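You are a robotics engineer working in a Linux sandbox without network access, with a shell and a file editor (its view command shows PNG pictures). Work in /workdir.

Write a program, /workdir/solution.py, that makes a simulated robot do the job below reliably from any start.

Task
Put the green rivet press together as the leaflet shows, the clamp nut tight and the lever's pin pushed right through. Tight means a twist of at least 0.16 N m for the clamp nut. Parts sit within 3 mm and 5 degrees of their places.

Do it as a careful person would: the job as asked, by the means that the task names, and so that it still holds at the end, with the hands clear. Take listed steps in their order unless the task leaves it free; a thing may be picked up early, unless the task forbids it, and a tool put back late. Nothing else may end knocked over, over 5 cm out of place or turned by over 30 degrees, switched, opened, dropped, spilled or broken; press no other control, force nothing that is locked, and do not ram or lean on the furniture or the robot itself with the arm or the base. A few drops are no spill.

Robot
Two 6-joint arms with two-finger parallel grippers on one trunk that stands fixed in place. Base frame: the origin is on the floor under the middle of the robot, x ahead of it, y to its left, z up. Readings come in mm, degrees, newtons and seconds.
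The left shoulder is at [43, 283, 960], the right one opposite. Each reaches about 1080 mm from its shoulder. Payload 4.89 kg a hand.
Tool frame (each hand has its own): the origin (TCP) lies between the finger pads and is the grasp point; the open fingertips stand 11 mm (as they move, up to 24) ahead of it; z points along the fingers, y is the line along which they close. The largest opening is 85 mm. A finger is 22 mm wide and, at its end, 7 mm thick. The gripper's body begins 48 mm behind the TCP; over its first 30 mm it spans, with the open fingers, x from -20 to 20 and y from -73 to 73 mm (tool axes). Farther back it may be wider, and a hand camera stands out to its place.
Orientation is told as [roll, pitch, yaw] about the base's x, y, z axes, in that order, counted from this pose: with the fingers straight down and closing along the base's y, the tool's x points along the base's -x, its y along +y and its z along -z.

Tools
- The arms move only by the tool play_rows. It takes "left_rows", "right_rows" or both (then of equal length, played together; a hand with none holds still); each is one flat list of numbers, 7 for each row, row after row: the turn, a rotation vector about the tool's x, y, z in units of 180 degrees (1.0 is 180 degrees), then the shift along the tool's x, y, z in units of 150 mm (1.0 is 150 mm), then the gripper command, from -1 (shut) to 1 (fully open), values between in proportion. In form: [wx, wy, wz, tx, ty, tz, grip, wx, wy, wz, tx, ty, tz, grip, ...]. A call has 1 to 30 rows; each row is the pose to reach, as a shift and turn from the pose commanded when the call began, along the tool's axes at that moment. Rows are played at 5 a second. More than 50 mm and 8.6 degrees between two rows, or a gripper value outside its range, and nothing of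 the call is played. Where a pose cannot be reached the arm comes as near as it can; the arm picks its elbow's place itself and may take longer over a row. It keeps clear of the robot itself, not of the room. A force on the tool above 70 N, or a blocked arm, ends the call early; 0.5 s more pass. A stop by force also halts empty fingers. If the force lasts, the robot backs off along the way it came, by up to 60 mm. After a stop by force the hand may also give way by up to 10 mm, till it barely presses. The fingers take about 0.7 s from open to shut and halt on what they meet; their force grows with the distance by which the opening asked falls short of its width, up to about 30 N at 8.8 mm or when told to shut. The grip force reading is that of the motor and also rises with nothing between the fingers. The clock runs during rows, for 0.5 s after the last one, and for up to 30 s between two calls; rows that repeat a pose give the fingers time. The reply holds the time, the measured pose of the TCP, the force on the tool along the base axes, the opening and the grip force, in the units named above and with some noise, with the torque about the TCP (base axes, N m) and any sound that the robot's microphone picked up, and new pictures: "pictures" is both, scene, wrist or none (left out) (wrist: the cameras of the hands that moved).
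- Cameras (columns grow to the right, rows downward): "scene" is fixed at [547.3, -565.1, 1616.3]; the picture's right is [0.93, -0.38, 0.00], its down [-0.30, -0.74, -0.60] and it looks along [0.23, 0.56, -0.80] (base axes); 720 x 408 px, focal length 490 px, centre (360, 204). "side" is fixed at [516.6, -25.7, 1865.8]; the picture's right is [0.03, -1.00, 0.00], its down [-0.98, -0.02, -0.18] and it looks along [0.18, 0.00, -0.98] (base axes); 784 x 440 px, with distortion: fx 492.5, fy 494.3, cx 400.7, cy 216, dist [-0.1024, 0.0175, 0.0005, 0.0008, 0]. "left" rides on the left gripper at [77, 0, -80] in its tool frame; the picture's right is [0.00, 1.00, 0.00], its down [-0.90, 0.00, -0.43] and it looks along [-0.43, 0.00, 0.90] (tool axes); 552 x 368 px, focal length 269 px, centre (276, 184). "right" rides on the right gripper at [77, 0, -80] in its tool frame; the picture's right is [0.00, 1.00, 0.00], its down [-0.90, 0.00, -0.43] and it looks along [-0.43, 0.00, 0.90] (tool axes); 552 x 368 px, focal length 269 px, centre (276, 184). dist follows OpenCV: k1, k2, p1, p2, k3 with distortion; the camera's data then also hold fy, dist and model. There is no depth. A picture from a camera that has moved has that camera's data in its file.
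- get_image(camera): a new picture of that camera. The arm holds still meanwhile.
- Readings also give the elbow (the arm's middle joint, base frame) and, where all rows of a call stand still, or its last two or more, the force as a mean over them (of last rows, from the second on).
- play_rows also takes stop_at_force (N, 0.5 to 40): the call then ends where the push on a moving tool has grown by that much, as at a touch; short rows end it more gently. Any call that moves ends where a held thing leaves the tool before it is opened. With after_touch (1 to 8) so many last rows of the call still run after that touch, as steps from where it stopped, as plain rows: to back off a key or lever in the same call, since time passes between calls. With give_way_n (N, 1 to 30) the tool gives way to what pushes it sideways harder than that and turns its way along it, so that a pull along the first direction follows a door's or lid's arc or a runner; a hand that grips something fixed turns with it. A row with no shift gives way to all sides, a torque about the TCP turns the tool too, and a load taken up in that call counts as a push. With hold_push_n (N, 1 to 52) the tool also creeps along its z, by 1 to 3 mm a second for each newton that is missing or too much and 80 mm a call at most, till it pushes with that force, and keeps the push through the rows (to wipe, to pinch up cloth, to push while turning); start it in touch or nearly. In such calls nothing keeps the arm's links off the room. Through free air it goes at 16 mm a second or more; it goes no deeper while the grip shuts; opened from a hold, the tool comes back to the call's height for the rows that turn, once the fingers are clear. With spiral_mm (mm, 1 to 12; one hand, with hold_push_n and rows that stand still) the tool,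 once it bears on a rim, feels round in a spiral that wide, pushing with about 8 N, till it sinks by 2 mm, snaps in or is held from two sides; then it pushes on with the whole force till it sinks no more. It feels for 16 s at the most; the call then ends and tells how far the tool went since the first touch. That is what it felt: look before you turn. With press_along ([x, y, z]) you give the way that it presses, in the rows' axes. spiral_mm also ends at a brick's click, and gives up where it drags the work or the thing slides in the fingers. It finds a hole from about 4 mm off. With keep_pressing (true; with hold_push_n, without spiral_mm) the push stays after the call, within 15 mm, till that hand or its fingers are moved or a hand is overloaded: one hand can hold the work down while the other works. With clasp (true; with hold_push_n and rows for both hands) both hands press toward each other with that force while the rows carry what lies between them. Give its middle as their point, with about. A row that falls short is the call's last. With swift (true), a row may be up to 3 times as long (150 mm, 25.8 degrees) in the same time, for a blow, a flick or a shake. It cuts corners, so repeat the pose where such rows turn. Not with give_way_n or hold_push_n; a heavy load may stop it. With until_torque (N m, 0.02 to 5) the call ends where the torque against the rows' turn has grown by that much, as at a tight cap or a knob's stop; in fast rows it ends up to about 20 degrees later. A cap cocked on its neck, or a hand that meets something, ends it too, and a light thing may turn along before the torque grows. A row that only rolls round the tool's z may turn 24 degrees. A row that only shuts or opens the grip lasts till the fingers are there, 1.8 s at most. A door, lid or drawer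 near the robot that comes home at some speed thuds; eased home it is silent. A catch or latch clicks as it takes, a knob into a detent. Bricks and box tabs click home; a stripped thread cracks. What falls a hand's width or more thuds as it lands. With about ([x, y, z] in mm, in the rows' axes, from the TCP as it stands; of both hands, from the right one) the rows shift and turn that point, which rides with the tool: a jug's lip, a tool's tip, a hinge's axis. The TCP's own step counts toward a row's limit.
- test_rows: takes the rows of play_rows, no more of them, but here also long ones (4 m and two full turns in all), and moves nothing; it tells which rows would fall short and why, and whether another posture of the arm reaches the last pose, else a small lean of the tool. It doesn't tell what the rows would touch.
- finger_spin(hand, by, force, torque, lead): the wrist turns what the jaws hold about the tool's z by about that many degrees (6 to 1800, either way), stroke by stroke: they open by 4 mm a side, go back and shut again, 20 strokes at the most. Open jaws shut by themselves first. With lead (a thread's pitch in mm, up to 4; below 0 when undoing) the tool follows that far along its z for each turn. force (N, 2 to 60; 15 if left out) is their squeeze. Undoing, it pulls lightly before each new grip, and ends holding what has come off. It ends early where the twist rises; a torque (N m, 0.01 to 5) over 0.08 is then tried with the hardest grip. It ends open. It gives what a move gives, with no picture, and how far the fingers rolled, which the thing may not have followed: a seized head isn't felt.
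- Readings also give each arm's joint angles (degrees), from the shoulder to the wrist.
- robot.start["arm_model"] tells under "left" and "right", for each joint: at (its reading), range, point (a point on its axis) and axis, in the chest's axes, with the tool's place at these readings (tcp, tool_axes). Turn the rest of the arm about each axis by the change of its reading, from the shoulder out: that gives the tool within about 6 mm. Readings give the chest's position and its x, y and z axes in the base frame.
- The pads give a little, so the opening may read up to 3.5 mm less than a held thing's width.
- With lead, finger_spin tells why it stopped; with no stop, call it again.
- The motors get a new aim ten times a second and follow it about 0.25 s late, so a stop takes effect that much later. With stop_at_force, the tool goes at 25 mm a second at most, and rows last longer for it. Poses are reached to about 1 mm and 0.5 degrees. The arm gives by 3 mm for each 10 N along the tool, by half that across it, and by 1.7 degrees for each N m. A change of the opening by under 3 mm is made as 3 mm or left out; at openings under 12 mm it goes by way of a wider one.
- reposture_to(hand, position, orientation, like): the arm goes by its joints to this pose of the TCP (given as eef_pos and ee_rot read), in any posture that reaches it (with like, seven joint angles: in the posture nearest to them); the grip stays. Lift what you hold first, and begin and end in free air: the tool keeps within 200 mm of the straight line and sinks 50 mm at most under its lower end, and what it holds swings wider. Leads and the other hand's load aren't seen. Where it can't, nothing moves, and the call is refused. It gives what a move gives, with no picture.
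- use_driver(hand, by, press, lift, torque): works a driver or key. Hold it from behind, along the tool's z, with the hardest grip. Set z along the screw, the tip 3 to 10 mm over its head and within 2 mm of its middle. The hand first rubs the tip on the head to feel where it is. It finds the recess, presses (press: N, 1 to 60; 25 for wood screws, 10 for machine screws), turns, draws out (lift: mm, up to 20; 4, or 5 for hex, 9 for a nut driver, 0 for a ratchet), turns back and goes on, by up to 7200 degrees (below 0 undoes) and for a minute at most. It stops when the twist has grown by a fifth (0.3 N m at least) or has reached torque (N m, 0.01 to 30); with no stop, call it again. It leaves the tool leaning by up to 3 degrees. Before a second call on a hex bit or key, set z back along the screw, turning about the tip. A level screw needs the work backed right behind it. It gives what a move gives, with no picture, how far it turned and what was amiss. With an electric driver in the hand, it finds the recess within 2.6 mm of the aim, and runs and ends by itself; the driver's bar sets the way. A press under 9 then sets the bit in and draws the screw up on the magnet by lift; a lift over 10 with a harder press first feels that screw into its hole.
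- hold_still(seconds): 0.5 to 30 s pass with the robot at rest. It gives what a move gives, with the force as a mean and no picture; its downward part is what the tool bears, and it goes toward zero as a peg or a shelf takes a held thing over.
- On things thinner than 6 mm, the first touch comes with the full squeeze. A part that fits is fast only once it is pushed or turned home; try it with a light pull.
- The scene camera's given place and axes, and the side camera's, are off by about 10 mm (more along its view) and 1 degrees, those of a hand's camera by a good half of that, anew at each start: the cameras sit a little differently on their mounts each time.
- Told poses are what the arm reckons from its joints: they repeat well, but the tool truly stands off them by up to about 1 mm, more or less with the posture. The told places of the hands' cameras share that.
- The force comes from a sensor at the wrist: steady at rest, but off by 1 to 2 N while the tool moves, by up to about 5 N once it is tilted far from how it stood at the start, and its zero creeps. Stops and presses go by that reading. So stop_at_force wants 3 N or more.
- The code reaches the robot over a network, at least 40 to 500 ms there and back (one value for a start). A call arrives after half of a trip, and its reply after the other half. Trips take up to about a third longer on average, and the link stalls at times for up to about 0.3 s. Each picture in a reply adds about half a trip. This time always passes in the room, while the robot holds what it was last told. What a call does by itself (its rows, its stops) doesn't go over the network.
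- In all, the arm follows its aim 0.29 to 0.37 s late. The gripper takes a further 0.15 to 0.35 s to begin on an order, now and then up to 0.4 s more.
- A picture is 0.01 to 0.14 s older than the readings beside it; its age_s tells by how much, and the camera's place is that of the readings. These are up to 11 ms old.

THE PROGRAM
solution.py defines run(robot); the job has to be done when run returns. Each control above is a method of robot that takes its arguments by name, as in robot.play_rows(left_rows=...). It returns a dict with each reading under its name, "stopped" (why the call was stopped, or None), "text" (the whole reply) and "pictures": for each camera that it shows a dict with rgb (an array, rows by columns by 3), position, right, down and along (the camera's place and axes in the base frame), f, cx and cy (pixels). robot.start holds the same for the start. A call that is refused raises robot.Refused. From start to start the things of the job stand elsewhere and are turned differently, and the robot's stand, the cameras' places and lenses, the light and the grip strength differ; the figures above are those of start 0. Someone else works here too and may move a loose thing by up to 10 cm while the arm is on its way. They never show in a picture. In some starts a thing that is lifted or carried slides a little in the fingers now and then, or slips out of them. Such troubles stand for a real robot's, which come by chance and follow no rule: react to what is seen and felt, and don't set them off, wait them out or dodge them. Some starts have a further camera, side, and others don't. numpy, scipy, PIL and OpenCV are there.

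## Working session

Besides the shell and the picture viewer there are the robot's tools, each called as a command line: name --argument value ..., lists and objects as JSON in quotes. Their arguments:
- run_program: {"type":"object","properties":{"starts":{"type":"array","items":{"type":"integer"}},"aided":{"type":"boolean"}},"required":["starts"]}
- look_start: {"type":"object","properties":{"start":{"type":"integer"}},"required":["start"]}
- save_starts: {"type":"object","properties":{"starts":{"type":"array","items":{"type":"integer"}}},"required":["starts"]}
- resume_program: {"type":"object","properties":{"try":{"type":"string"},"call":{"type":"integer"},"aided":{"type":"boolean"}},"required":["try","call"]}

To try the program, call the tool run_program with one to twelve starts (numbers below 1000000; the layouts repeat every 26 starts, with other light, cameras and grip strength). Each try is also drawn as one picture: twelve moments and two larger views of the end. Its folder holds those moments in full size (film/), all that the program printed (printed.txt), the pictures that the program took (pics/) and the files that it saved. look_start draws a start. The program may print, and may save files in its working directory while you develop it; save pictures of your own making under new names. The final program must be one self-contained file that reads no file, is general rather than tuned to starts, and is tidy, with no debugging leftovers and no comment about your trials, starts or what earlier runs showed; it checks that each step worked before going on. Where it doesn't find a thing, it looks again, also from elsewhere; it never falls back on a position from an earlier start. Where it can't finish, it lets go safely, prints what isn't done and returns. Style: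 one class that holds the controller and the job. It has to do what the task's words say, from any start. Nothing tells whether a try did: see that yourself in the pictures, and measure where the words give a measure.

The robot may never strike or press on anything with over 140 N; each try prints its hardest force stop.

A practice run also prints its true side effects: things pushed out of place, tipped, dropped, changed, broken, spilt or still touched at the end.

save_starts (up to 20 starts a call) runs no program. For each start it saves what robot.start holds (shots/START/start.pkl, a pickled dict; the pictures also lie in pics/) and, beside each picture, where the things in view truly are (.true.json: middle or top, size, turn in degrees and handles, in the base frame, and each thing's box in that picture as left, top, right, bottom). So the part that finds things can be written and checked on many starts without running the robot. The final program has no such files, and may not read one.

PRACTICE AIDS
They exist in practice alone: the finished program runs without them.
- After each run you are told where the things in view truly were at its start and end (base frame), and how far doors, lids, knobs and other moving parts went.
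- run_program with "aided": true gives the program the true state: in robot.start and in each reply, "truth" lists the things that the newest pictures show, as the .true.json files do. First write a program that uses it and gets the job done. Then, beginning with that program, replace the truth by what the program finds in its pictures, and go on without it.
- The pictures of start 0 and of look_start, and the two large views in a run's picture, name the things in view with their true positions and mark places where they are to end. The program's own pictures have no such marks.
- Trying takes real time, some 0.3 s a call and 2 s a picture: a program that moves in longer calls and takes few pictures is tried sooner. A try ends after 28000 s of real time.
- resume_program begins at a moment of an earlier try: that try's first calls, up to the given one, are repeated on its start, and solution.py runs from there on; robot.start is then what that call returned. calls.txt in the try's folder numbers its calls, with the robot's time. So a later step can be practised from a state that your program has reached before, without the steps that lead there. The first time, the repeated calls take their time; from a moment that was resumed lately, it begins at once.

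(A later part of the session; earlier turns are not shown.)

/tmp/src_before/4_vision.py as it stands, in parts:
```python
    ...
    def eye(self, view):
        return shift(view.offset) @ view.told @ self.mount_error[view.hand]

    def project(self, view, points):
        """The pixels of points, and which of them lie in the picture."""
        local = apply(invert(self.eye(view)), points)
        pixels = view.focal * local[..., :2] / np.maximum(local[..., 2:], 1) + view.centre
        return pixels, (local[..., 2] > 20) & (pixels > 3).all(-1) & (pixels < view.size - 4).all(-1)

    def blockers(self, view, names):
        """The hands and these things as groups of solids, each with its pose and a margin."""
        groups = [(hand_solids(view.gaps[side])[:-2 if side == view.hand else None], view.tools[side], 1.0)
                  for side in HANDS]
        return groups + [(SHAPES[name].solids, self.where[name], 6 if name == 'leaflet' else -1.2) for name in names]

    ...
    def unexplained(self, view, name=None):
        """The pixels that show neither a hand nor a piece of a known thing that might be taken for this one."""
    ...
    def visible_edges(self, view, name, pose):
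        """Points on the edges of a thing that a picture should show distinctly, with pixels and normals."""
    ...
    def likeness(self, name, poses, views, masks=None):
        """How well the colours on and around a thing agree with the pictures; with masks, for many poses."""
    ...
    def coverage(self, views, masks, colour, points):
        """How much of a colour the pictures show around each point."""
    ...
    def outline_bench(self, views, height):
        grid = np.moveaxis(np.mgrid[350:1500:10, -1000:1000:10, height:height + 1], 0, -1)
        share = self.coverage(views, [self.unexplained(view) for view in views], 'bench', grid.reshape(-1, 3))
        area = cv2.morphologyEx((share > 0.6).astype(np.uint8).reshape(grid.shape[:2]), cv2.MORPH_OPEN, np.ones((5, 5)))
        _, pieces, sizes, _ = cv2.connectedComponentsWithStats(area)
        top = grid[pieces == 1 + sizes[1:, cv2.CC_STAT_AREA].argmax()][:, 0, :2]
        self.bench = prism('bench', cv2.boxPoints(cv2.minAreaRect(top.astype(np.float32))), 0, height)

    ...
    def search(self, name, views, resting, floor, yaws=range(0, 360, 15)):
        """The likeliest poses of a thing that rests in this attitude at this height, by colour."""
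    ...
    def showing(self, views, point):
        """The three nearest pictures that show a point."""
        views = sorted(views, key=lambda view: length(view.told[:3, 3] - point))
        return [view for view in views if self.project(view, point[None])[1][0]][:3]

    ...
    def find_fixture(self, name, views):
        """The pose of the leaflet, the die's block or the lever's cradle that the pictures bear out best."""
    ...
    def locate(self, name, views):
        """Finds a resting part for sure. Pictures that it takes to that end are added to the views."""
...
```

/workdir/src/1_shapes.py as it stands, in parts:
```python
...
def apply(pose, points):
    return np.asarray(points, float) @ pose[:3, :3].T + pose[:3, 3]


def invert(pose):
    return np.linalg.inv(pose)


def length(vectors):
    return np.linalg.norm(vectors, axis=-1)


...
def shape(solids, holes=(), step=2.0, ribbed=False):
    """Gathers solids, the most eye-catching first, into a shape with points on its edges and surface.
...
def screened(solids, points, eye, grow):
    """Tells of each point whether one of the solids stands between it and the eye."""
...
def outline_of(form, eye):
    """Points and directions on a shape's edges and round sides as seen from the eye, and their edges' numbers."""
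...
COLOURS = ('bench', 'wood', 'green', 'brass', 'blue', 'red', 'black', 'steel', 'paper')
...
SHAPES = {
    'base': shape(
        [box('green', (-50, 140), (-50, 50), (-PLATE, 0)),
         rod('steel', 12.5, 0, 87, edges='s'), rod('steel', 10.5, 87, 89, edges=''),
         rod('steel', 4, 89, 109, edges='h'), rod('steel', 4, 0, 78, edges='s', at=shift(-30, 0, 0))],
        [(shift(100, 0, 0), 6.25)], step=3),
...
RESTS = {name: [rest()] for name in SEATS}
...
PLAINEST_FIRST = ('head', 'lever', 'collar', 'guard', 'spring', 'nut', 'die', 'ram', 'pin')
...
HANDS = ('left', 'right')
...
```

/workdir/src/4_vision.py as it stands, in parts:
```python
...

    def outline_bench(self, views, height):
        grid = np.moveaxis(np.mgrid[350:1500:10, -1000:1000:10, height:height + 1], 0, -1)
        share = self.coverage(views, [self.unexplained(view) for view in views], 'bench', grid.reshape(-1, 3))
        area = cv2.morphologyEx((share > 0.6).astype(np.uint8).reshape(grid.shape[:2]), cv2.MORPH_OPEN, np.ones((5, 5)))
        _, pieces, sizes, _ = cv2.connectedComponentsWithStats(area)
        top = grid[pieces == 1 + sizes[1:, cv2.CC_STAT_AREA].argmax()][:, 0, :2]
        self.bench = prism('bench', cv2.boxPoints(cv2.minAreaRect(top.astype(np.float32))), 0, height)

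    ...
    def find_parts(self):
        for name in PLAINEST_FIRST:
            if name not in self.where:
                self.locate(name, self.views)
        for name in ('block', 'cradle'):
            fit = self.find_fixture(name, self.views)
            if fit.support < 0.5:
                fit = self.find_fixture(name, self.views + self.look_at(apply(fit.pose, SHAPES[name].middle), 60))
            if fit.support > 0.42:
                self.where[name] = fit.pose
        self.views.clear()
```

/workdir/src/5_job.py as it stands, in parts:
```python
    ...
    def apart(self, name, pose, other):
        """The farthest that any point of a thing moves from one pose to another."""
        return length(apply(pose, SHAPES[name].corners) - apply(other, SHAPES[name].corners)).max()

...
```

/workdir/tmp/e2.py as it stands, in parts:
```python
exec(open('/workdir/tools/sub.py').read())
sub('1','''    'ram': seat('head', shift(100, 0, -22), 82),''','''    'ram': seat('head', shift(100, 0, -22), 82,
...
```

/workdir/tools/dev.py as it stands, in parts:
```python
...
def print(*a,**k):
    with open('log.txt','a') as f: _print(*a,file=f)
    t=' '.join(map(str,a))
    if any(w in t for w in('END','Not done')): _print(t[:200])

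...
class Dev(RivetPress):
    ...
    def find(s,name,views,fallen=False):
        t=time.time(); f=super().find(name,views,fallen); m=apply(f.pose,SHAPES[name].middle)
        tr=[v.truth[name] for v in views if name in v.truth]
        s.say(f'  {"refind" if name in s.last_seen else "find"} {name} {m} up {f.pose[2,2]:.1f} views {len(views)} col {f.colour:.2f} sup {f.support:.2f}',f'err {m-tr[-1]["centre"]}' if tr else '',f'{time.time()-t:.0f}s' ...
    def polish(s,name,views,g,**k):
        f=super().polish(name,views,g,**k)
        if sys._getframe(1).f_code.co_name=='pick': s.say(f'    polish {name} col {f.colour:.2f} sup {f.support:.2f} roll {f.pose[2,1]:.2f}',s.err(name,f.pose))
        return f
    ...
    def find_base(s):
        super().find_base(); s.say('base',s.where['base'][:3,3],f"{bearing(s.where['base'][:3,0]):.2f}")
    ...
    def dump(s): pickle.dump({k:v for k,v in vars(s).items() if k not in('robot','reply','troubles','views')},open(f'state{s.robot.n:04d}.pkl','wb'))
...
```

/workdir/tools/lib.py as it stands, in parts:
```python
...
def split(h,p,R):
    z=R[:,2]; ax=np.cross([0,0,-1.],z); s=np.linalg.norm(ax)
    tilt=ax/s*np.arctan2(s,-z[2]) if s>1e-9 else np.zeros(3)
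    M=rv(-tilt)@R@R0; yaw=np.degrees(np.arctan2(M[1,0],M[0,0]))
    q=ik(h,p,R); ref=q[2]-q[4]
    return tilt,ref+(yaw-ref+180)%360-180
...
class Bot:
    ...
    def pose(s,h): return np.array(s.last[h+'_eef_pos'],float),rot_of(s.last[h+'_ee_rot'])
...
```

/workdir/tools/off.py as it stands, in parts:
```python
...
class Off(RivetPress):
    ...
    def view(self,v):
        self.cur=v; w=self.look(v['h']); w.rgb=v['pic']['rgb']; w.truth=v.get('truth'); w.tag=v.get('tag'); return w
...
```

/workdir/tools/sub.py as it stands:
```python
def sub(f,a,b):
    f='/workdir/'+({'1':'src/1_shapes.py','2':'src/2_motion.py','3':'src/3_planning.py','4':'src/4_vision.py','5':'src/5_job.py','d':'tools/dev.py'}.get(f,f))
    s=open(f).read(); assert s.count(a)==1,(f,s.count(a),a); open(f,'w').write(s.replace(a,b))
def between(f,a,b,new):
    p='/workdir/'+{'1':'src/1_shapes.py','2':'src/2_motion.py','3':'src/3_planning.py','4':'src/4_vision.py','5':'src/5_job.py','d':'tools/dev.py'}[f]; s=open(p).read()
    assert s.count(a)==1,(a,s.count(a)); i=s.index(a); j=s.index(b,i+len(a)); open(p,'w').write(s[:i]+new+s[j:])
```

```bash
cd /workdir; cat runs/051_start72/pics/006_left.json; sed -n 1,60p src/5_job.py | head -5; grep -n "find_parts\|find_base\|self.views" src/*.py; grep -n "PLAINEST_FIRST\|FAINTEST" src/1_shapes.py; grep -n "def colour_maps" -A32 src/1_shapes.py
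cat > tools/refind.py <<'E'
import sys, json, glob
exec(open('/workdir/tools/off.py').read())
def pics(run):
    out=[]
    for f in sorted(glob.glob(f'/workdir/runs/{run}/pics/*.json')):
        n,h=f.split('/')[-1][:-5].split('_')
        if int(n)>0: out.append((int(n),h,f))
    return sorted(out)
def load(b,p):
    j=json.load(open(p[2])); j={k:(np.array(v) if isinstance(v,list) else v) for k,v in j.items()}
    j['rgb']=cv2.imread(p[2][:-4]+'png')[...,::-1].copy()
    return b.view(dict(pic=j,h=p[1],gap=85))
class Re(Off):
    def start(self,run):
        self.todo=pics(run)
    def take(self): return load(self,self.todo.pop(0))
    def overview(self,aside=0): return [self.take() for _ in range(6)]
    def look_at(self,target,veer=0,lean=0,hands=HANDS):
        if self.todo[0][1] not in hands: return []
        v=load(self,self.todo[0]); d=v.told[:3,2]; p=v.told[:3,3]; hit=p+d*(target[2]-p[2])/d[2]
        if length(hit-target)>25:
            print('  wants a look at',target,'but the next picture is of',hit); return []
        self.todo.pop(0); return [v]
E
cat > /tmp/a.py <<'E'
exec(open('/workdir/tools/refind.py').read())
run=sys.argv[1]
b=Re(); b.start(run); t=time.time(); b.find_base(); print(time.time()-t, b.bench.outline, b.where['base'][:3,3], PLAINEST_FIRST)
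pickle.dump({k:v for k,v in vars(b).items() if k not in('robot',)},open(f'/tmp/{run}.pkl','wb'))
name='head'
for resting,h in RESTS[name]:
    g=b.search(name,b.views,resting,b.bench.high+h)
    masks=[b.unexplained(v,name) for v in b.views]
    print([ (p[:3,3],round(b.likeness(name,p[None],b.views,masks)[0],2)) for p in g])
    f=b.polish(name,b.views,g); print(f.pose[:3,3],f.support,f.colour,f.worth)
ims=[]
for v in b.views[:6]:
    ims+= [v.rgb[::-1,::-1,::-1], cv2.cvtColor((v.colours[COLOURS.index('green')].astype(np.float32)*255).astype(np.uint8)[::-1,::-1],cv2.COLOR_GRAY2BGR)]
cv2.imwrite(f'/tmp/{run}.png',cv2.resize(np.vstack([np.hstack(ims[i:i+4]) for i in (0,4,8)]),None,fx=.7,fy=.7,interpolation=cv2.INTER_AREA))
E
export OMP_NUM_THREADS=1 OPENBLAS_NUM_THREADS=1
python /tmp/a.py 051_start72 > /tmp/a72.txt 2>&1 & python /tmp/a.py 051_start81 > /tmp/a81.txt 2>&1; wait; cat /tmp/a72.txt /tmp/a81.txt
```

```text
{"position": [611.4, 379.8, 1170.1], "right": [-0.0012, 1.0, -0.0013], "down": [0.9023, 0.0015, 0.4312], "along": [0.4312, -0.0006, -0.9023], "f": 269.2, "cx": 276.0, "cy": 184.0, "age_s": 0.048}
    # ------------------------------------------------------------ handling

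    def anchored_look(self, hand):
        """A picture whose camera is set right by the base in it, as the arm stands a little off its told pose."""
src/2_motion.py:20:        self.views = []
src/4_vision.py:375:    def find_base(self):
src/4_vision.py:377:        self.views, around = self.overview(), []
src/4_vision.py:378:        self.outline_bench(self.views, 740)
src/4_vision.py:379:        guesses = [self.search('base', self.views, np.eye(4), height)[0] for height in range(700, 781, 20)]
src/4_vision.py:381:        self.where['leaflet'] = self.find_fixture('leaflet', self.views).pose
src/4_vision.py:392:        self.outline_bench(self.views, fit.base[2, 3] - PLATE)
src/4_vision.py:393:        self.views += around[2::5]
src/4_vision.py:395:        self.where['leaflet'] = self.find_fixture('leaflet', self.views).pose
src/4_vision.py:397:    def find_parts(self):
src/4_vision.py:400:                self.locate(name, self.views)
src/4_vision.py:402:            fit = self.find_fixture(name, self.views)
src/4_vision.py:404:                fit = self.find_fixture(name, self.views + self.look_at(apply(fit.pose, SHAPES[name].middle), 60))
src/4_vision.py:407:        self.views.clear()
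src/5_job.py:458:        steps = {'finding the base': self.find_base, 'finding the parts': self.find_parts,
447:PLAINEST_FIRST = ('head', 'lever', 'collar', 'guard', 'spring', 'nut', 'die', 'ram', 'pin')
455:FAINTEST = 0.07
307:def colour_maps(rgb, bench):
308-    """For each of COLOURS, how much each pixel looks like it, judged against the bench's colour."""
309-    red, green, blue = cv2.split(np.log((cv2.GaussianBlur(rgb, (0, 0), 0.9) + 8) / (bench + 8)))
310-    vivid = np.clip(0.35 + 2.2 * np.log((bench[0] + 8) / (bench[2] + 8)), 0.7, 1.25)
311-    warm, cool, light = (red - green) / vivid, (blue - green) / vivid, (red + green + blue) / 3
312-    maps = {'blue': ramp(cool, 0.28, 0.48) * ramp(-warm, 0.2, 0.35), 'red': ramp(warm, 0.3, 0.55)}
313-    maps['green'] = ramp(-warm - 0.4 * np.maximum(cool, 0), 0.08, 0.22) * (1 - maps['blue'])
314-    maps['brass'] = ramp(-cool - 0.15 * np.maximum(-light, 0), 0.25, 0.55) * (1 - maps['red'])
315-    plain = 1 - np.max(list(maps.values()), axis=0)
316-    grey = ramp(cool - warm, 0.09, 0.22)
317-    maps['black'] = plain * np.maximum(grey * ramp(-light, 0.05, 0.3), ramp(-light, 0.8, 1.2))
318-    maps['steel'] = maps['paper'] = plain * grey * ramp(light, -0.25, 0)
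319-    maps['bench'] = plain * (1 - grey) * ramp(light, -1.0, -0.6)
320-    slope = np.hypot(cv2.Sobel(light, cv2.CV_32F, 1, 0), cv2.Sobel(light, cv2.CV_32F, 0, 1))
321-    maps['wood'] = plain * ramp(slope, 0.1, 0.5)
322-    return np.array([maps[colour] for colour in COLOURS], np.float16)
323-
324-
325-def nearest_edges(image, pixels, normals, reach):
326-    """Along each normal, the way to the most telling edge within reach, and that edge's strength."""
327-    if not len(pixels):
328-        return np.zeros((2, 0))
329-    way = np.arange(-reach - 1.5, reach + 1.51, 0.25)
330-    profile = 0
331-    for aside in (-0.8, 0, 0.8):
332-        spots = (pixels + aside * normals[:, ::-1] * [1, -1])[:, None] + normals[:, None] * way[:, None]
333-        profile = profile + cv2.remap(image, spots.astype(np.float32), None, cv2.INTER_CUBIC,
334-                                      borderMode=cv2.BORDER_REPLICATE) / 3
335-    slope, way = length(profile[:, 4:] - profile[:, :-4]), way[3:-3]
336-    before, peak, after = slope[:, :-2], slope[:, 1:-1], slope[:, 2:]
337-    worth = peak * ((peak >= before) & (peak > after)) * np.exp(-0.8 * (way / reach) ** 2)
338-    best = np.arange(len(pixels)), worth.argmax(1)
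339-    bend = np.minimum(before[best] - 2 * peak[best] + after[best], -1e-6)
16.563605785369873 [[ 630. -590.]
 [1320. -590.]
 [1320.   70.]
 [ 630.   70.]] [840.3  99.9 760. ] ('head', 'lever', 'collar', 'guard', 'spring', 'nut', 'die', 'ram', 'pin')
[(array([ 752. , -633.8,  740. ]), np.float64(0.34)), (array([ 776.1, -598.7,  740. ]), np.float64(0.28)), (array([ 877.7, -584.6,  740. ]), np.float64(0.28)), (array([ 757.5, -556.2,  740. ]), np.float64(0.27))]
[ 888.8 -594.9  740. ] 0.11487191471904189 0.2307509159387285 0.004364442495017138
16.806403875350952 [[ 580. -490.]
 [1280. -490.]
 [1280.  220.]
 [ 580.  220.]] [790.1 200.  760.5] ('head', 'lever', 'collar', 'guard', 'spring', 'nut', 'die', 'ram', 'pin')
[(array([ 783.5, -516.8,  740.5]), np.float64(0.28)), (array([ 856.2, -446.5,  740.5]), np.float64(0.25)), (array([ 840.8, -476.6,  740.5]), np.float64(0.25)), (array([ 815.6, -495.9,  740.5]), np.float64(0.25))]
[ 758.6 -514.7  740.5] 0.10525686109534604 0.25488675478513817 0.003931792772207578
```

View /tmp/051_start72.png

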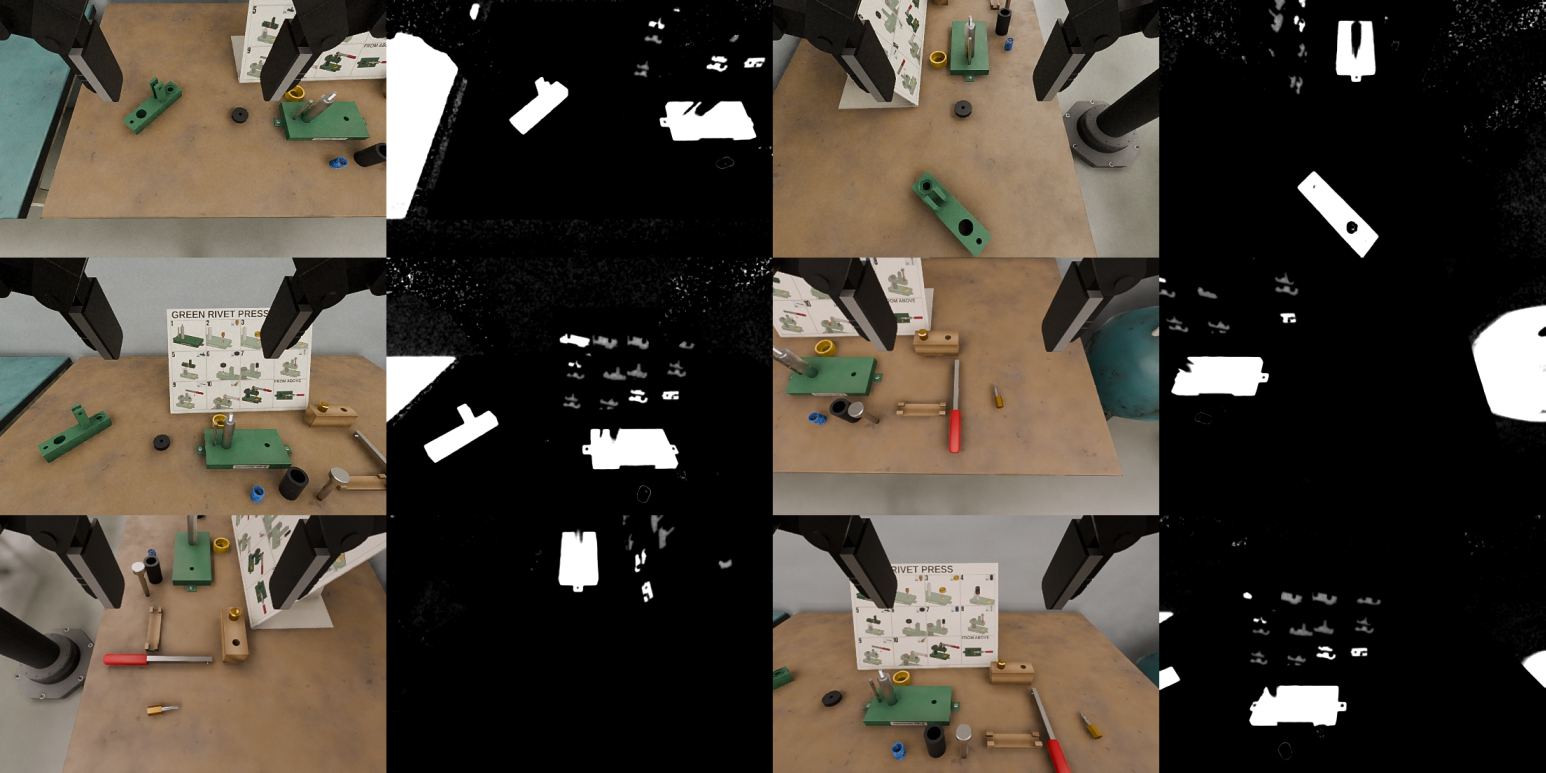

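```bash
cd /workdir; cat > /tmp/b.py <<'E'
exec(open('/workdir/tools/refind.py').read())
runs=sorted(d.split('/')[-1] for d in glob.glob('/workdir/runs/04[5-8]_*')+glob.glob('/workdir/runs/051_*') if '.' not in d.split('/')[-1])
out={}
for run in runs:
    b=Re(); b.start(run)
    if len(b.todo)<6: continue
    views=b.overview()
    grid = np.moveaxis(np.mgrid[350:1500:10, -1000:1000:10, 740:741], 0, -1)
    out[run]=b.coverage(views, [b.unexplained(view) for view in views], 'bench', grid.reshape(-1, 3)).reshape(grid.shape[:2])
pickle.dump(out,open('/tmp/shares.pkl','wb'))
ims=[]
for run,s in out.items():
    im=cv2.cvtColor((s[::-1,::-1]*255).astype(np.uint8),cv2.COLOR_GRAY2BGR); im[...,0][s[::-1,::-1]>.6]=0
    im=cv2.resize(im,None,fx=1.5,fy=1.5); cv2.putText(im,run,(3,12),0,.4,(0,0,255)); ims.append(im)
while len(ims)%5: ims.append(ims[0]*0)
cv2.imwrite('/tmp/shares.png',np.vstack([np.hstack(ims[i:i+5]) for i in range(0,len(ims),5)]))
print(len(out))
E
export OMP_NUM_THREADS=1 OPENBLAS_NUM_THREADS=1; time python /tmp/b.py; sed -n 440,500p src/5_job.py; grep -n "self.bench\b" src/*.py | grep -v "bench.high"
```

```text
36

    def attempt(self, title, step):
        """Tries a step once. After every third failure the next try begins with empty hands."""
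        try:
            step()
            self.done.add(title)
        except self.troubles as trouble:
            print(f'{title}: {trouble}')
            self.failures[title] += 1
            with suppress(*self.troubles):
                self.recover()
                if self.failures[title] % 3 == 0:
                    self.empty_hands()

    def run(self):
        def fitting(*names):
            return {name: partial(self.fit, name) for name in names}

        steps = {'finding the base': self.find_base, 'finding the parts': self.find_parts,
                 **fitting('die', 'guard', 'collar', 'head', 'nut'), 'tightening': self.tighten,
                 **fitting('spring', 'ram'), 'lever': self.hang_lever}
        while set(steps) - self.done and max(self.failures.values(), default=0) < 15:
            title = next(title for title in steps if title not in self.done)
            self.attempt(title, steps[title])
        for hand in HANDS:
            with suppress(*self.troubles):
                self.park(hand)
        undone = [title for title in (*steps, 'pin', 'straightening') if title not in self.done]
        print('Not done: ' + ', '.join(undone) if undone else 'The press is put together.')


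def run(robot):
    RivetPress(robot).run()
src/2_motion.py:19:        self.bench = None
src/3_planning.py:124:        inward = ((self.bench.outline - covered[:, :, None]) * self.bench.normals).sum(-1).min((1, 2))
src/4_vision.py:159:        self.bench = prism('bench', cv2.boxPoints(cv2.minAreaRect(top.astype(np.float32))), 0, height)
src/4_vision.py:166:        clear = distance([self.bench], points * [1, 1, 0.5]) < 0
src/4_vision.py:177:        cell, (low, high) = 2 * form.step, np.percentile(self.bench.outline, [0, 100], axis=0)
src/4_vision.py:180:        spots = spots[(distance([self.bench], spots) < 0) & (away < 1000 + form.span)]
real	0m6.730s
user	0m5.779s
sys	0m0.242s
```

View /tmp/shares.png

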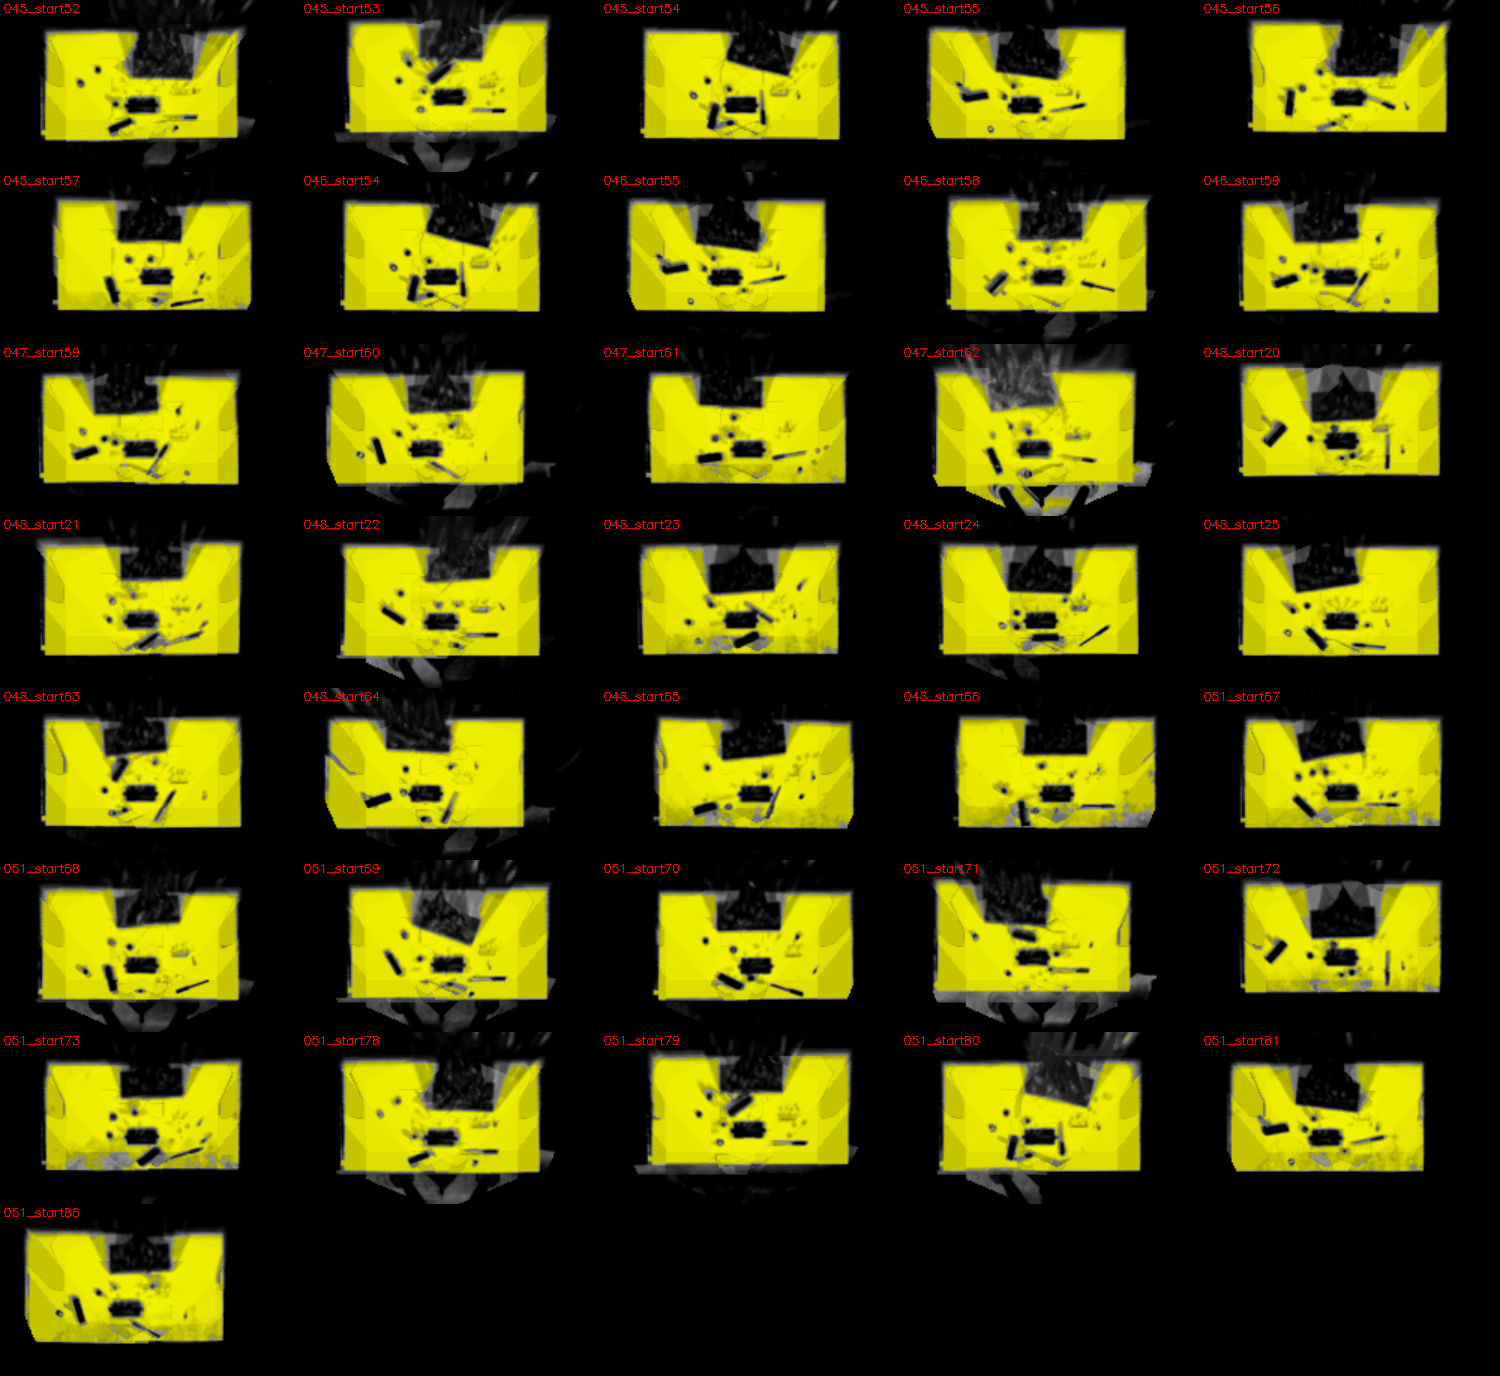

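```bash
cd /workdir; export OMP_NUM_THREADS=1 OPENBLAS_NUM_THREADS=1
cat > /tmp/e.py <<'E'
exec(open('/workdir/tools/sub.py').read())
sub('4','''    def outline_bench(self, views, height):
''','''    def outline_bench(self, views, height):
        """Fits a rectangle round the large patches of bare bench, which the things on it may keep apart."""
''')
sub('4','''        _, pieces, sizes, _ = cv2.connectedComponentsWithStats(area)
        top = grid[pieces == 1 + sizes[1:, cv2.CC_STAT_AREA].argmax()][:, 0, :2]
''','''        patches = cv2.connectedComponents(area)[1]
        sizes = np.bincount(patches[patches > 0])
        top = grid[sizes[patches] > 0.2 * sizes.max()][:, 0, :2]
''')
sub('4','''        for name in PLAINEST_FIRST:
            if name not in self.where:
                self.locate(name, self.views)
        for name in ('block', 'cradle'):
            fit = self.find_fixture(name, self.views)
            if fit.support < 0.5:
                fit = self.find_fixture(name, self.views + self.look_at(apply(fit.pose, SHAPES[name].middle), 60))
''','''        views = list(self.views)
        for name in PLAINEST_FIRST:
            if name not in self.where:
                self.locate(name, views)
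        for name in ('block', 'cradle'):
            fit = self.find_fixture(name, views)
            if fit.support < 0.5:
                fit = self.find_fixture(name, views + self.look_at(apply(fit.pose, SHAPES[name].middle), 60))
''')
E
python /tmp/e.py
cat > /tmp/c.py <<'E'
import pickle,cv2,numpy as np
S=pickle.load(open('/tmp/shares.pkl','rb'))
grid = np.moveaxis(np.mgrid[350:1500:10, -1000:1000:10, 740:741], 0, -1)
for run,share in S.items():
    area = cv2.morphologyEx((share > 0.6).astype(np.uint8), cv2.MORPH_OPEN, np.ones((5, 5)))
    patches = cv2.connectedComponents(area)[1]; sizes = np.bincount(patches[patches > 0])
    top = grid[sizes[patches] > 0.2 * sizes.max()][:, 0, :2]
    r=cv2.minAreaRect(top.astype(np.float32)); print(run,sorted(sizes)[::-1][:4],np.round(sorted(r[1])),round((r[2]+45)%90-45,1))
E
python /tmp/c.py | sed 's/np.int64//g'
for d in runs/048_start*/ runs/051_start*/; do echo $d $(stat -c %y $d/pics/006_left.png | cut -c12-19) $(stat -c %y $d/calls.txt | cut -c12-19) $(wc -l < $d/calls.txt) $(ls $d/pics/*.png | wc -l); done; grep -n "failures" src/*.py; grep -n "self.locate" -B8 -A3 src/5_job.py | head -80
```

```text
045_start52 [(6852), (0)] [ 700. 1270.] 0.0
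045_start53 [(7511), (0)] [ 716. 1307.] 0.6
045_start54 [(7015), (0)] [ 695. 1284.] -0.5
045_start55 [(7180), (0)] [ 720. 1290.] 0.0
045_start56 [(6629), (0)] [ 710. 1280.] 0.0
045_start57 [(6996), (0)] [ 710. 1290.] 0.0
046_start54 [(7002), (30), (0)] [ 694. 1284.] -0.5
046_start55 [(7156), (0)] [ 720. 1290.] 0.0
046_start58 [(7570), (0)] [ 726. 1306.] -0.6
046_start59 [(7104), (0)] [ 700. 1290.] 0.0
047_start59 [(7102), (0)] [ 700. 1280.] 0.0
047_start60 [(7443), (0)] [ 720. 1280.] 0.0
047_start61 [(7417), (0)] [ 705. 1295.] -0.5
047_start62 [(8167), (97), (0)] [ 888. 1331.] 0.8
048_start20 [(6666), (0)] [ 710. 1290.] 0.0
048_start21 [(7421), (0)] [ 723. 1295.] 0.7
048_start22 [(7606), (0)] [ 720. 1280.] 0.0
048_start23 [(6466), (30), (0)] [ 700. 1290.] 0.0
048_start24 [(6668), (50), (0)] [ 700. 1280.] 0.0
048_start25 [(7187), (0)] [ 700. 1290.] 0.0
048_start63 [(7368), (0)] [ 710. 1290.] 0.0
048_start64 [(7384), (0)] [ 700. 1310.] 0.0
048_start65 [(6756), (25), (0)] [ 698. 1288.] -1.7
048_start66 [(6339), (278), (121), (0)] [ 700. 1300.] 0.0
051_start67 [(6919), (0)] [ 705. 1298.] 0.7
051_start68 [(7533), (0)] [ 720. 1300.] 0.0
051_start69 [(7256), (0)] [ 720. 1300.] 0.0
051_start70 [(7060), (0)] [ 690. 1280.] 0.0
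051_start71 [(7083), (0)] [ 718. 1280.] -0.6
051_start72 [(3180), (3165), (0)] [ 706. 1293.] 0.6
051_start73 [(6376), (62), (0)] [ 691. 1276.] 0.6
051_start78 [(7102), (0)] [ 730. 1300.] 0.0
051_start79 [(7389), (0)] [ 710. 1300.] 0.0
051_start80 [(6867), (298), (0)] [ 700. 1300.] 0.0
051_start81 [(6565), (0)] [ 700. 1270.] 0.0
051_start86 [(7171), (0)] [ 710. 1290.] 0.0
runs/048_start20/ 00:00:00 2718 455
runs/048_start21/ 00:00:00 00:00:00 551 117
runs/048_start22/ 00:00:00 00:00:00 544 113
runs/048_start23/ 00:00:00 00:00:00 542 105
runs/048_start24/ 00:00:00 00:00:00 532 103
runs/048_start25/ 00:00:00 00:00:00 554 117
runs/048_start63/ 00:00:00 00:00:00 1432 254
runs/048_start64/ 00:00:00 00:00:00 547 110
runs/048_start65/ 00:00:00 00:00:00 735 141
runs/048_start66/ 00:00:00 00:00:00 527 108
runs/051_start67/ 00:00:00 00:00:00 492 98
runs/051_start68/ 00:00:00 00:00:00 528 105
runs/051_start69/ 00:00:00 00:00:00 554 111
runs/051_start70/ 00:00:00 00:00:00 541 104
runs/051_start71/ 00:00:00 550 108
runs/051_start72/ 00:00:00 00:00:00 742 171
runs/051_start73/ 00:00:00 00:00:00 647 133
runs/051_start78/ 00:00:00 00:00:00 551 109
runs/051_start79/ 00:00:00 631 123
runs/051_start80/ 00:00:00 00:00:00 536 112
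runs/051_start81/ 00:00:00 00:00:00 936 215
runs/051_start86/ 00:00:00 00:00:00 531 108
src/2_motion.py:25:        self.failures = Counter()
src/5_job.py:448:            self.failures[title] += 1
src/5_job.py:451:                if self.failures[title] % 3 == 0:
src/5_job.py:461:        while set(steps) - self.done and max(self.failures.values(), default=0) < 15:
141-        self.move_by(hand, up, pace=8)
142-        self.lose('lever')
143-
144-    def bring_near(self, name, hands):
145-        """A plan by which one of the hands takes a part to its place; if need be the part is shifted first."""
146-        for _ in range(6):
147-            for part in PLAINEST_FIRST:
148-                if part not in self.where:
149:                    self.locate(part, self.look_at(self.last_seen[part]))
150-            if name == 'lever' and abs(self.where[name][2, 1]) > 0.26:
151-                self.roll_upright()
152-                continue
stat: cannot statx 'runs/048_start20//pics/006_left.png': No such file or directory
stat: cannot statx 'runs/051_start71//pics/006_left.png': No such file or directory
stat: cannot statx 'runs/051_start79//pics/006_left.png': No such file or directory
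```

```bash
cd /workdir; export OMP_NUM_THREADS=1 OPENBLAS_NUM_THREADS=1
cat > /tmp/d.py <<'E'
exec(open('/workdir/tools/refind.py').read())
run=sys.argv[1]
b=Re(); b.start(run); b.find_base(); print(run,b.bench.outline.tolist(), b.where['leaflet'][:3,3])
for name in PLAINEST_FIRST:
    f=b.find(name,b.views); b.where[name]=f.pose; print(name,apply(f.pose,SHAPES[name].middle),round(f.support,2),round(f.colour,2))
E
python /tmp/d.py 051_start72 > /tmp/a72.txt 2>&1 & python /tmp/d.py 051_start81 > /tmp/a81.txt 2>&1; wait; cat /tmp/a72.txt /tmp/a81.txt
```

```text
051_start72 [[630.0, -590.0], [1330.0, -590.0], [1330.0, 690.0], [630.0, 690.0]] [973.7  37.2 741.2]
head [879.5 479.8 786.2] 0.86 0.63
lever [ 772.2 -253.2  751.4] 0.83 0.83
collar [742.  -17.5 770.4] 0.92 0.61
guard [925.1 103.3 749. ] 0.77 0.57
spring [729.2  53.5 755.4] 0.89 0.61
nut [856.7 259.4 748.6] 0.9 0.72
die [ 754.2 -341.3  793.1] 0.28 0.19
ram [726.9 -73.9 787.3] 0.75 0.7
pin [ 788.6 -352.5  747.8] 0.72 0.49
051_start81 [[580.0, -490.0], [1280.0, -490.0], [1280.0, 790.0], [580.0, 790.0]] [987.6 151.2 741.9]
head [842.8 488.5 787. ] 0.89 0.61
lever [ 770.4 -124.8  751.8] 0.88 0.91
collar [918.1 233.9 770.6] 0.94 0.66
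guard [631.5 389.8 750.4] 0.92 0.6
spring [705.2  30.4 756. ] 0.88 0.64
nut [845.3 298.4 748.9] 0.89 0.74
die [880.2 -68.5 793.6] 0.51 0.34
ram [715.  246.3 788. ] 0.76 0.62
pin [ 863.  -193.4  748.6] 0.83 0.5
```

```bash
cd /workdir; export OMP_NUM_THREADS=1 OPENBLAS_NUM_THREADS=1
sed -i 's/np.ones((5, 5))/np.ones((9, 9))/' /tmp/c.py; python /tmp/c.py | sed 's/np.int64//g'
cat > /tmp/d2.py <<'E'
exec(open('/workdir/tools/refind.py').read())
run=sys.argv[1]
b=Re(); b.start(run); b.find_base()
for name in PLAINEST_FIRST[:6]:
    f=b.find(name,b.views); b.where[name]=f.pose
name='die'
masks=[b.unexplained(v,name) for v in b.views]
for resting,h in RESTS[name]:
    g=b.search(name,b.views,resting,b.bench.high+h)
    print([ (p[:3,3],round(b.likeness(name,p[None],b.views,masks)[0],2)) for p in g])
    for p in g:
        f=b.polish(name,b.views,[p]); print(f.pose[:3,3],f.support,f.colour,f.worth)
T=g[0].copy(); T[:2,3]=930,-170
f=b.polish(name,b.views,[T]); print('true',f.pose[:3,3],f.support,f.colour,f.worth,b.likeness(name,f.pose[None],b.views,masks))
ims=[]
for v,m in zip(b.views,masks):
    uv,ins=b.project(v,T[None,:3,3])
    if ins[0]:
        c=tuple(map(float,uv[0]))
        a=[cv2.getRectSubPix(np.ascontiguousarray(x),(60,60),c) for x in (v.rgb[...,::-1],cv2.cvtColor((v.colours[COLOURS.index('brass')].astype(np.float32)*255).astype(np.uint8),cv2.COLOR_GRAY2BGR),cv2.cvtColor(m*255,cv2.COLOR_GRAY2BGR))]
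        ims.append(cv2.resize(np.vstack(a),None,fx=4,fy=4))
cv2.imwrite('/tmp/die.png',np.hstack(ims))
E
python /tmp/d2.py 051_start72
```

```text
045_start52 [(6675), (0)] [ 700. 1270.] 0.0
045_start53 [(7319), (0)] [ 716. 1299.] 0.6
045_start54 [(6642), (157), (0)] [ 695. 1284.] -0.5
045_start55 [(7053), (0)] [ 720. 1290.] 0.0
045_start56 [(6205), (0)] [ 710. 1280.] 0.0
045_start57 [(6875), (0)] [ 710. 1290.] 0.0
046_start54 [(6612), (110), (0)] [ 694. 1283.] -0.5
046_start55 [(7026), (0)] [ 720. 1290.] 0.0
046_start58 [(7500), (0)] [ 726. 1306.] -0.6
046_start59 [(6951), (0)] [ 700. 1280.] 0.0
047_start59 [(6952), (0)] [ 700. 1280.] 0.0
047_start60 [(3634), (3494), (0)] [ 720. 1280.] 0.0
047_start61 [(3499), (2759), (709), (0)] [ 705. 1295.] -0.5
047_start62 [(7737), (0)] [ 794. 1302.] 0.7
048_start20 [(3888), (2414), (81), (0)] [ 710. 1290.] 0.0
048_start21 [(3755), (3403), (0)] [ 723. 1288.] 0.7
048_start22 [(7198), (154), (0)] [ 720. 1280.] 0.0
048_start23 [(3215), (2968), (0)] [ 700. 1290.] 0.0
048_start24 [(6408), (0)] [ 700. 1280.] 0.0
048_start25 [(6678), (271), (0)] [ 700. 1290.] 0.0
048_start63 [(3926), (2922), (258), (0)] [ 710. 1280.] 0.0
048_start64 [(7178), (0)] [ 700. 1300.] 0.0
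048_start65 [(6613), (0)] [ 698. 1288.] -1.7
048_start66 [(5999), (207), (99), (0)] [ 700. 1300.] 0.0
051_start67 [(3278), (2736), (120), (100)] [ 700. 1290.] 0.0
051_start68 [(7283), (0)] [ 720. 1300.] 0.0
051_start69 [(3459), (3347), (81), (0)] [ 720. 1300.] 0.0
051_start70 [(6569), (179), (0)] [ 680. 1280.] 0.0
051_start71 [(6846), (0)] [ 718. 1272.] -0.6
051_start72 [(2987), (2907), (0)] [ 701. 1293.] 0.5
051_start73 [(2944), (2897), (0)] [ 671. 1276.] 0.6
051_start78 [(6900), (0)] [ 724. 1289.] -0.8
051_start79 [(7216), (0)] [ 710. 1290.] 0.0
051_start80 [(6768), (226), (0)] [ 700. 1300.] 0.0
051_start81 [(3416), (2939), (0)] [ 690. 1270.] 0.0
051_start86 [(3516), (3199), (0)] [ 710. 1280.] 0.0
[(array([ 936.1, -169.9,  776. ]), np.float64(0.48)), (array([ 941.5, -177.3,  776. ]), np.float64(0.38)), (array([ 753.5, -329.6,  776. ]), np.float64(0.33)), (array([ 762.5, -349.7,  776. ]), np.float64(0.22))]
[ 936.1 -169.9  776. ] 0.0 0.4774463894661047 0.0
[ 941.5 -177.3  776. ] 0.0 0.3510496371067666 0.0
[ 754.2 -341.3  776. ] 0.2770023666594558 0.19173040277300266 0.02238456457229374
[ 754.4 -341.5  775.9] 0.2766024597135792 0.1917404772884893 0.02232074904756394
true [ 930. -170.  776.] 0.0 0.3134116713247025 0.0 [0.3]
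```

View /tmp/die.png

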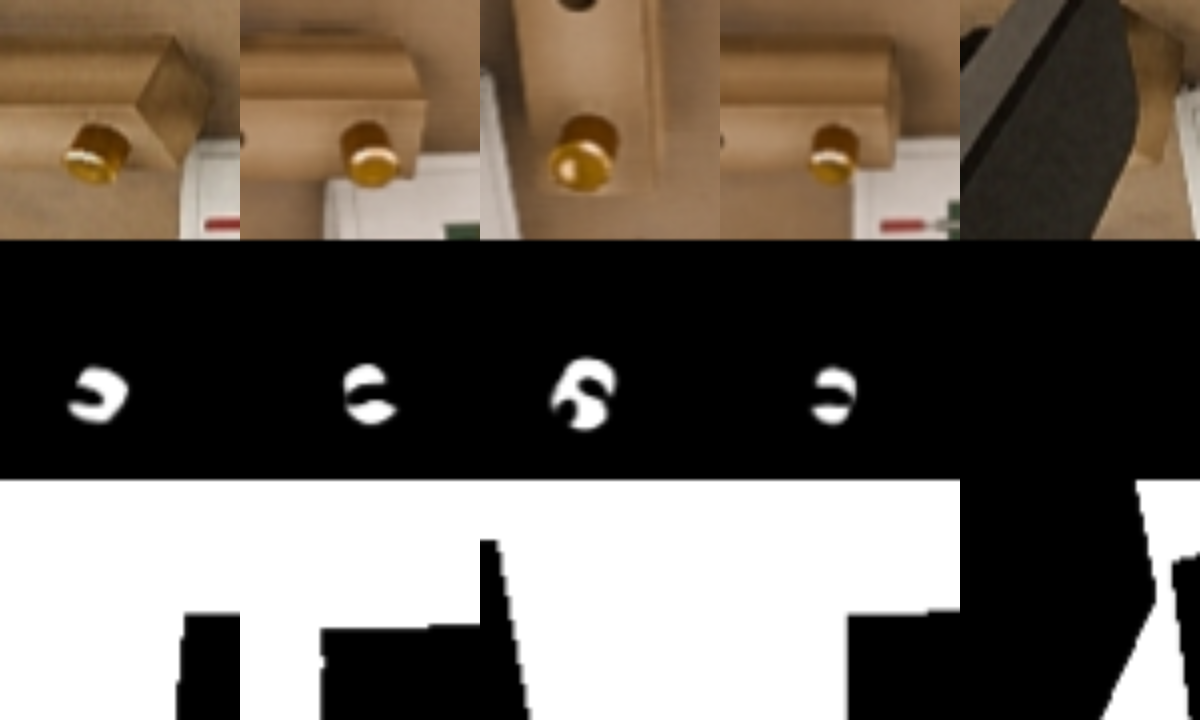

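```bash
cd /workdir; export OMP_NUM_THREADS=1 OPENBLAS_NUM_THREADS=1
grep -n "def robust_step" -A28 src/1_shapes.py; grep -n "'die'" src/1_shapes.py; grep -n "def screened" -A22 src/1_shapes.py;  grep -n "'leaflet'" -A4 src/1_shapes.py
cat >> /tmp/d2.py <<'E'
T=g[0]
print(b.where['leaflet'])
for v in b.showing(b.views,T[:3,3]):
    e=b.visible_edges(v,name,T); print(v.told[:3,3],len(e.points),e.wanted)
    P=apply(T,outline_of(SHAPES[name], apply(invert(T), b.eye(v)[:3, 3]))[0])
    for o in b.where:
        s,fr,mg=b.blockers(v,[o])[-1]; print('  ',o,screened(s,apply(invert(fr),P),apply(invert(fr),b.eye(v)[:3,3]),mg).mean(),end='')
    print()
E
python /tmp/d2.py 051_start72 | tail -12
```

```text
344:def robust_step(jacobian, found, slack, strain, reach, most=np.inf):
345-    """The change that best lays the edges on those found, outliers aside, and the share that then fits.
346-
347-    As the errors along an edge go together, a picture counts for no more than the most points."""
348-    misses = np.concatenate([edges.misses for edges in found])
349-    weights = np.concatenate([edges.weights for edges in found])
350-    say = np.concatenate([edges.weights / max(1, edges.weights.sum() / most) for edges in found])
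351-    stiffness, scale, step = np.power(slack, -2.0), max(0.4, reach / 4), np.zeros(len(slack))
352-    for _ in range(8):
353-        trust = say / (scale ** 2 + (misses - jacobian @ step) ** 2) / 3
354-        step = np.linalg.solve(jacobian.T @ (jacobian * trust[:, None]) + np.diag(stiffness),
355-                               jacobian.T @ (trust * misses) - stiffness * strain)
356-    hits = np.minimum(2 * weights, 1) * (abs(misses - jacobian @ step) < 0.8)
357-    shares = np.concatenate([edges.shares for edges in found])
358-    return step, hits @ shares / (shares.sum() + found[0].wanted)
359-
360-
361-def leverage(found, frame):
362-    """How matched edge points move across their edges as they are shifted and turned in a frame."""
363-    pull = found.pull @ frame[:3, :3]
364-    return np.hstack([pull, np.radians(np.cross(apply(invert(frame), found.points), pull))])
365-
366-
367-def camera_pose(shot):
368-    pose = shift(shot['position'])
369-    pose[:3, :3] = Rotation.from_matrix(np.transpose([shot['right'], shot['down'], shot['along']])).as_matrix()
370-    return pose
371-
372-
238:    'die': shape(
403:    'die': seat('base', shift(100, 0, -14), 14),
418:    'die': [grip((0, 0, 26), 22), spare((0, 0, 20), 22), spare((0, 0, 17), 34, 2)],
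436:    'die': [rest(), rest(90), rest(180)],
446:ROUND = ('die', 'guard', 'collar', 'nut', 'spring', 'ram', 'pin')
447:PLAINEST_FIRST = ('head', 'lever', 'collar', 'guard', 'spring', 'nut', 'die', 'ram', 'pin')
187:def screened(solids, points, eye, grow):
188-    """Tells of each point whether one of the solids stands between it and the eye."""
189-    hidden = np.zeros(len(points), bool)
190-    for solid in solids:
191-        near = solid.planes[:, :3] @ points.T + solid.planes[:, 3:] - grow
192-        far = solid.planes[:, :3] @ eye[:, None] + solid.planes[:, 3:] - grow
193-        crossing = near / (near - far + 1e-12)
194-        enters = np.where(near > far, crossing, 0).max(0)
195-        leaves = np.where(near > far, 1, crossing).min(0)
196-        hidden |= np.maximum(enters, 0) < np.minimum(leaves, 1)
197-    return hidden
198-
199-
200-def outline_of(form, eye):
201-    """Points and directions on a shape's edges and round sides as seen from the eye, and their edges' numbers."""
202-    edges = list(form.edges)
203-    for solid in form.solids:
204-        if solid.radius and 's' in solid.edges:
205-            local = apply(invert(solid.at), eye)
206-            opening = np.arccos(min(1, solid.radius / (length(local[:2]) + 1e-9)))
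207-            for angle in np.arctan2(local[1], local[0]) + np.array([opening, -opening]):
208-                x, y = solid.radius * np.cos(angle), solid.radius * np.sin(angle)
209-                edges.append(stroke(*apply(solid.at, [(x, y, solid.low), (x, y, solid.high)]), form.step))
235:    'leaflet': shape(
236-        [box('paper', (0, 297), (-210, 210), (-2, 0), edges='h', at=turn('y', -63)),
237-         prism('paper', [(3, 0), (135, -260), (193, 0)], -208, 208, edges='', at=ALONG_Y)], step=10),
238-    'die': shape(
239-        [rod('brass', 10.95, 14.1, 32.6), rod('brass', 9.5, 32.6, 34.3, edges='h'),
[ 754.4 -341.5  775.9] 0.2766024597135792 0.1917404772884893 0.02232074904756394
true [ 930. -170.  776.] 0.0 0.3134116713247025 0.0 [0.3]
[[  1.   -0.    0.  973.7]
 [  0.    1.   -0.   37.2]
 [ -0.    0.    1.  741.2]
 [  0.    0.    0.    1. ]]
[ 850.4 -397.6 1128.4] 0 7.68
   base 0.0   leaflet 0.0   head 0.0   lever 0.0   collar 0.0   guard 0.0   spring 0.0   nut 0.0
[646.9 147.2 941.3] 0 7.68
   base 0.0   leaflet 0.0   head 0.0   lever 0.0   collar 0.0   guard 0.0   spring 0.0   nut 0.0
[ 612.7 -280.6 1168.8] 0 7.68
   base 0.0   leaflet 0.0   head 0.0   lever 0.0   collar 0.0   guard 0.0   spring 0.0   nut 0.0
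```

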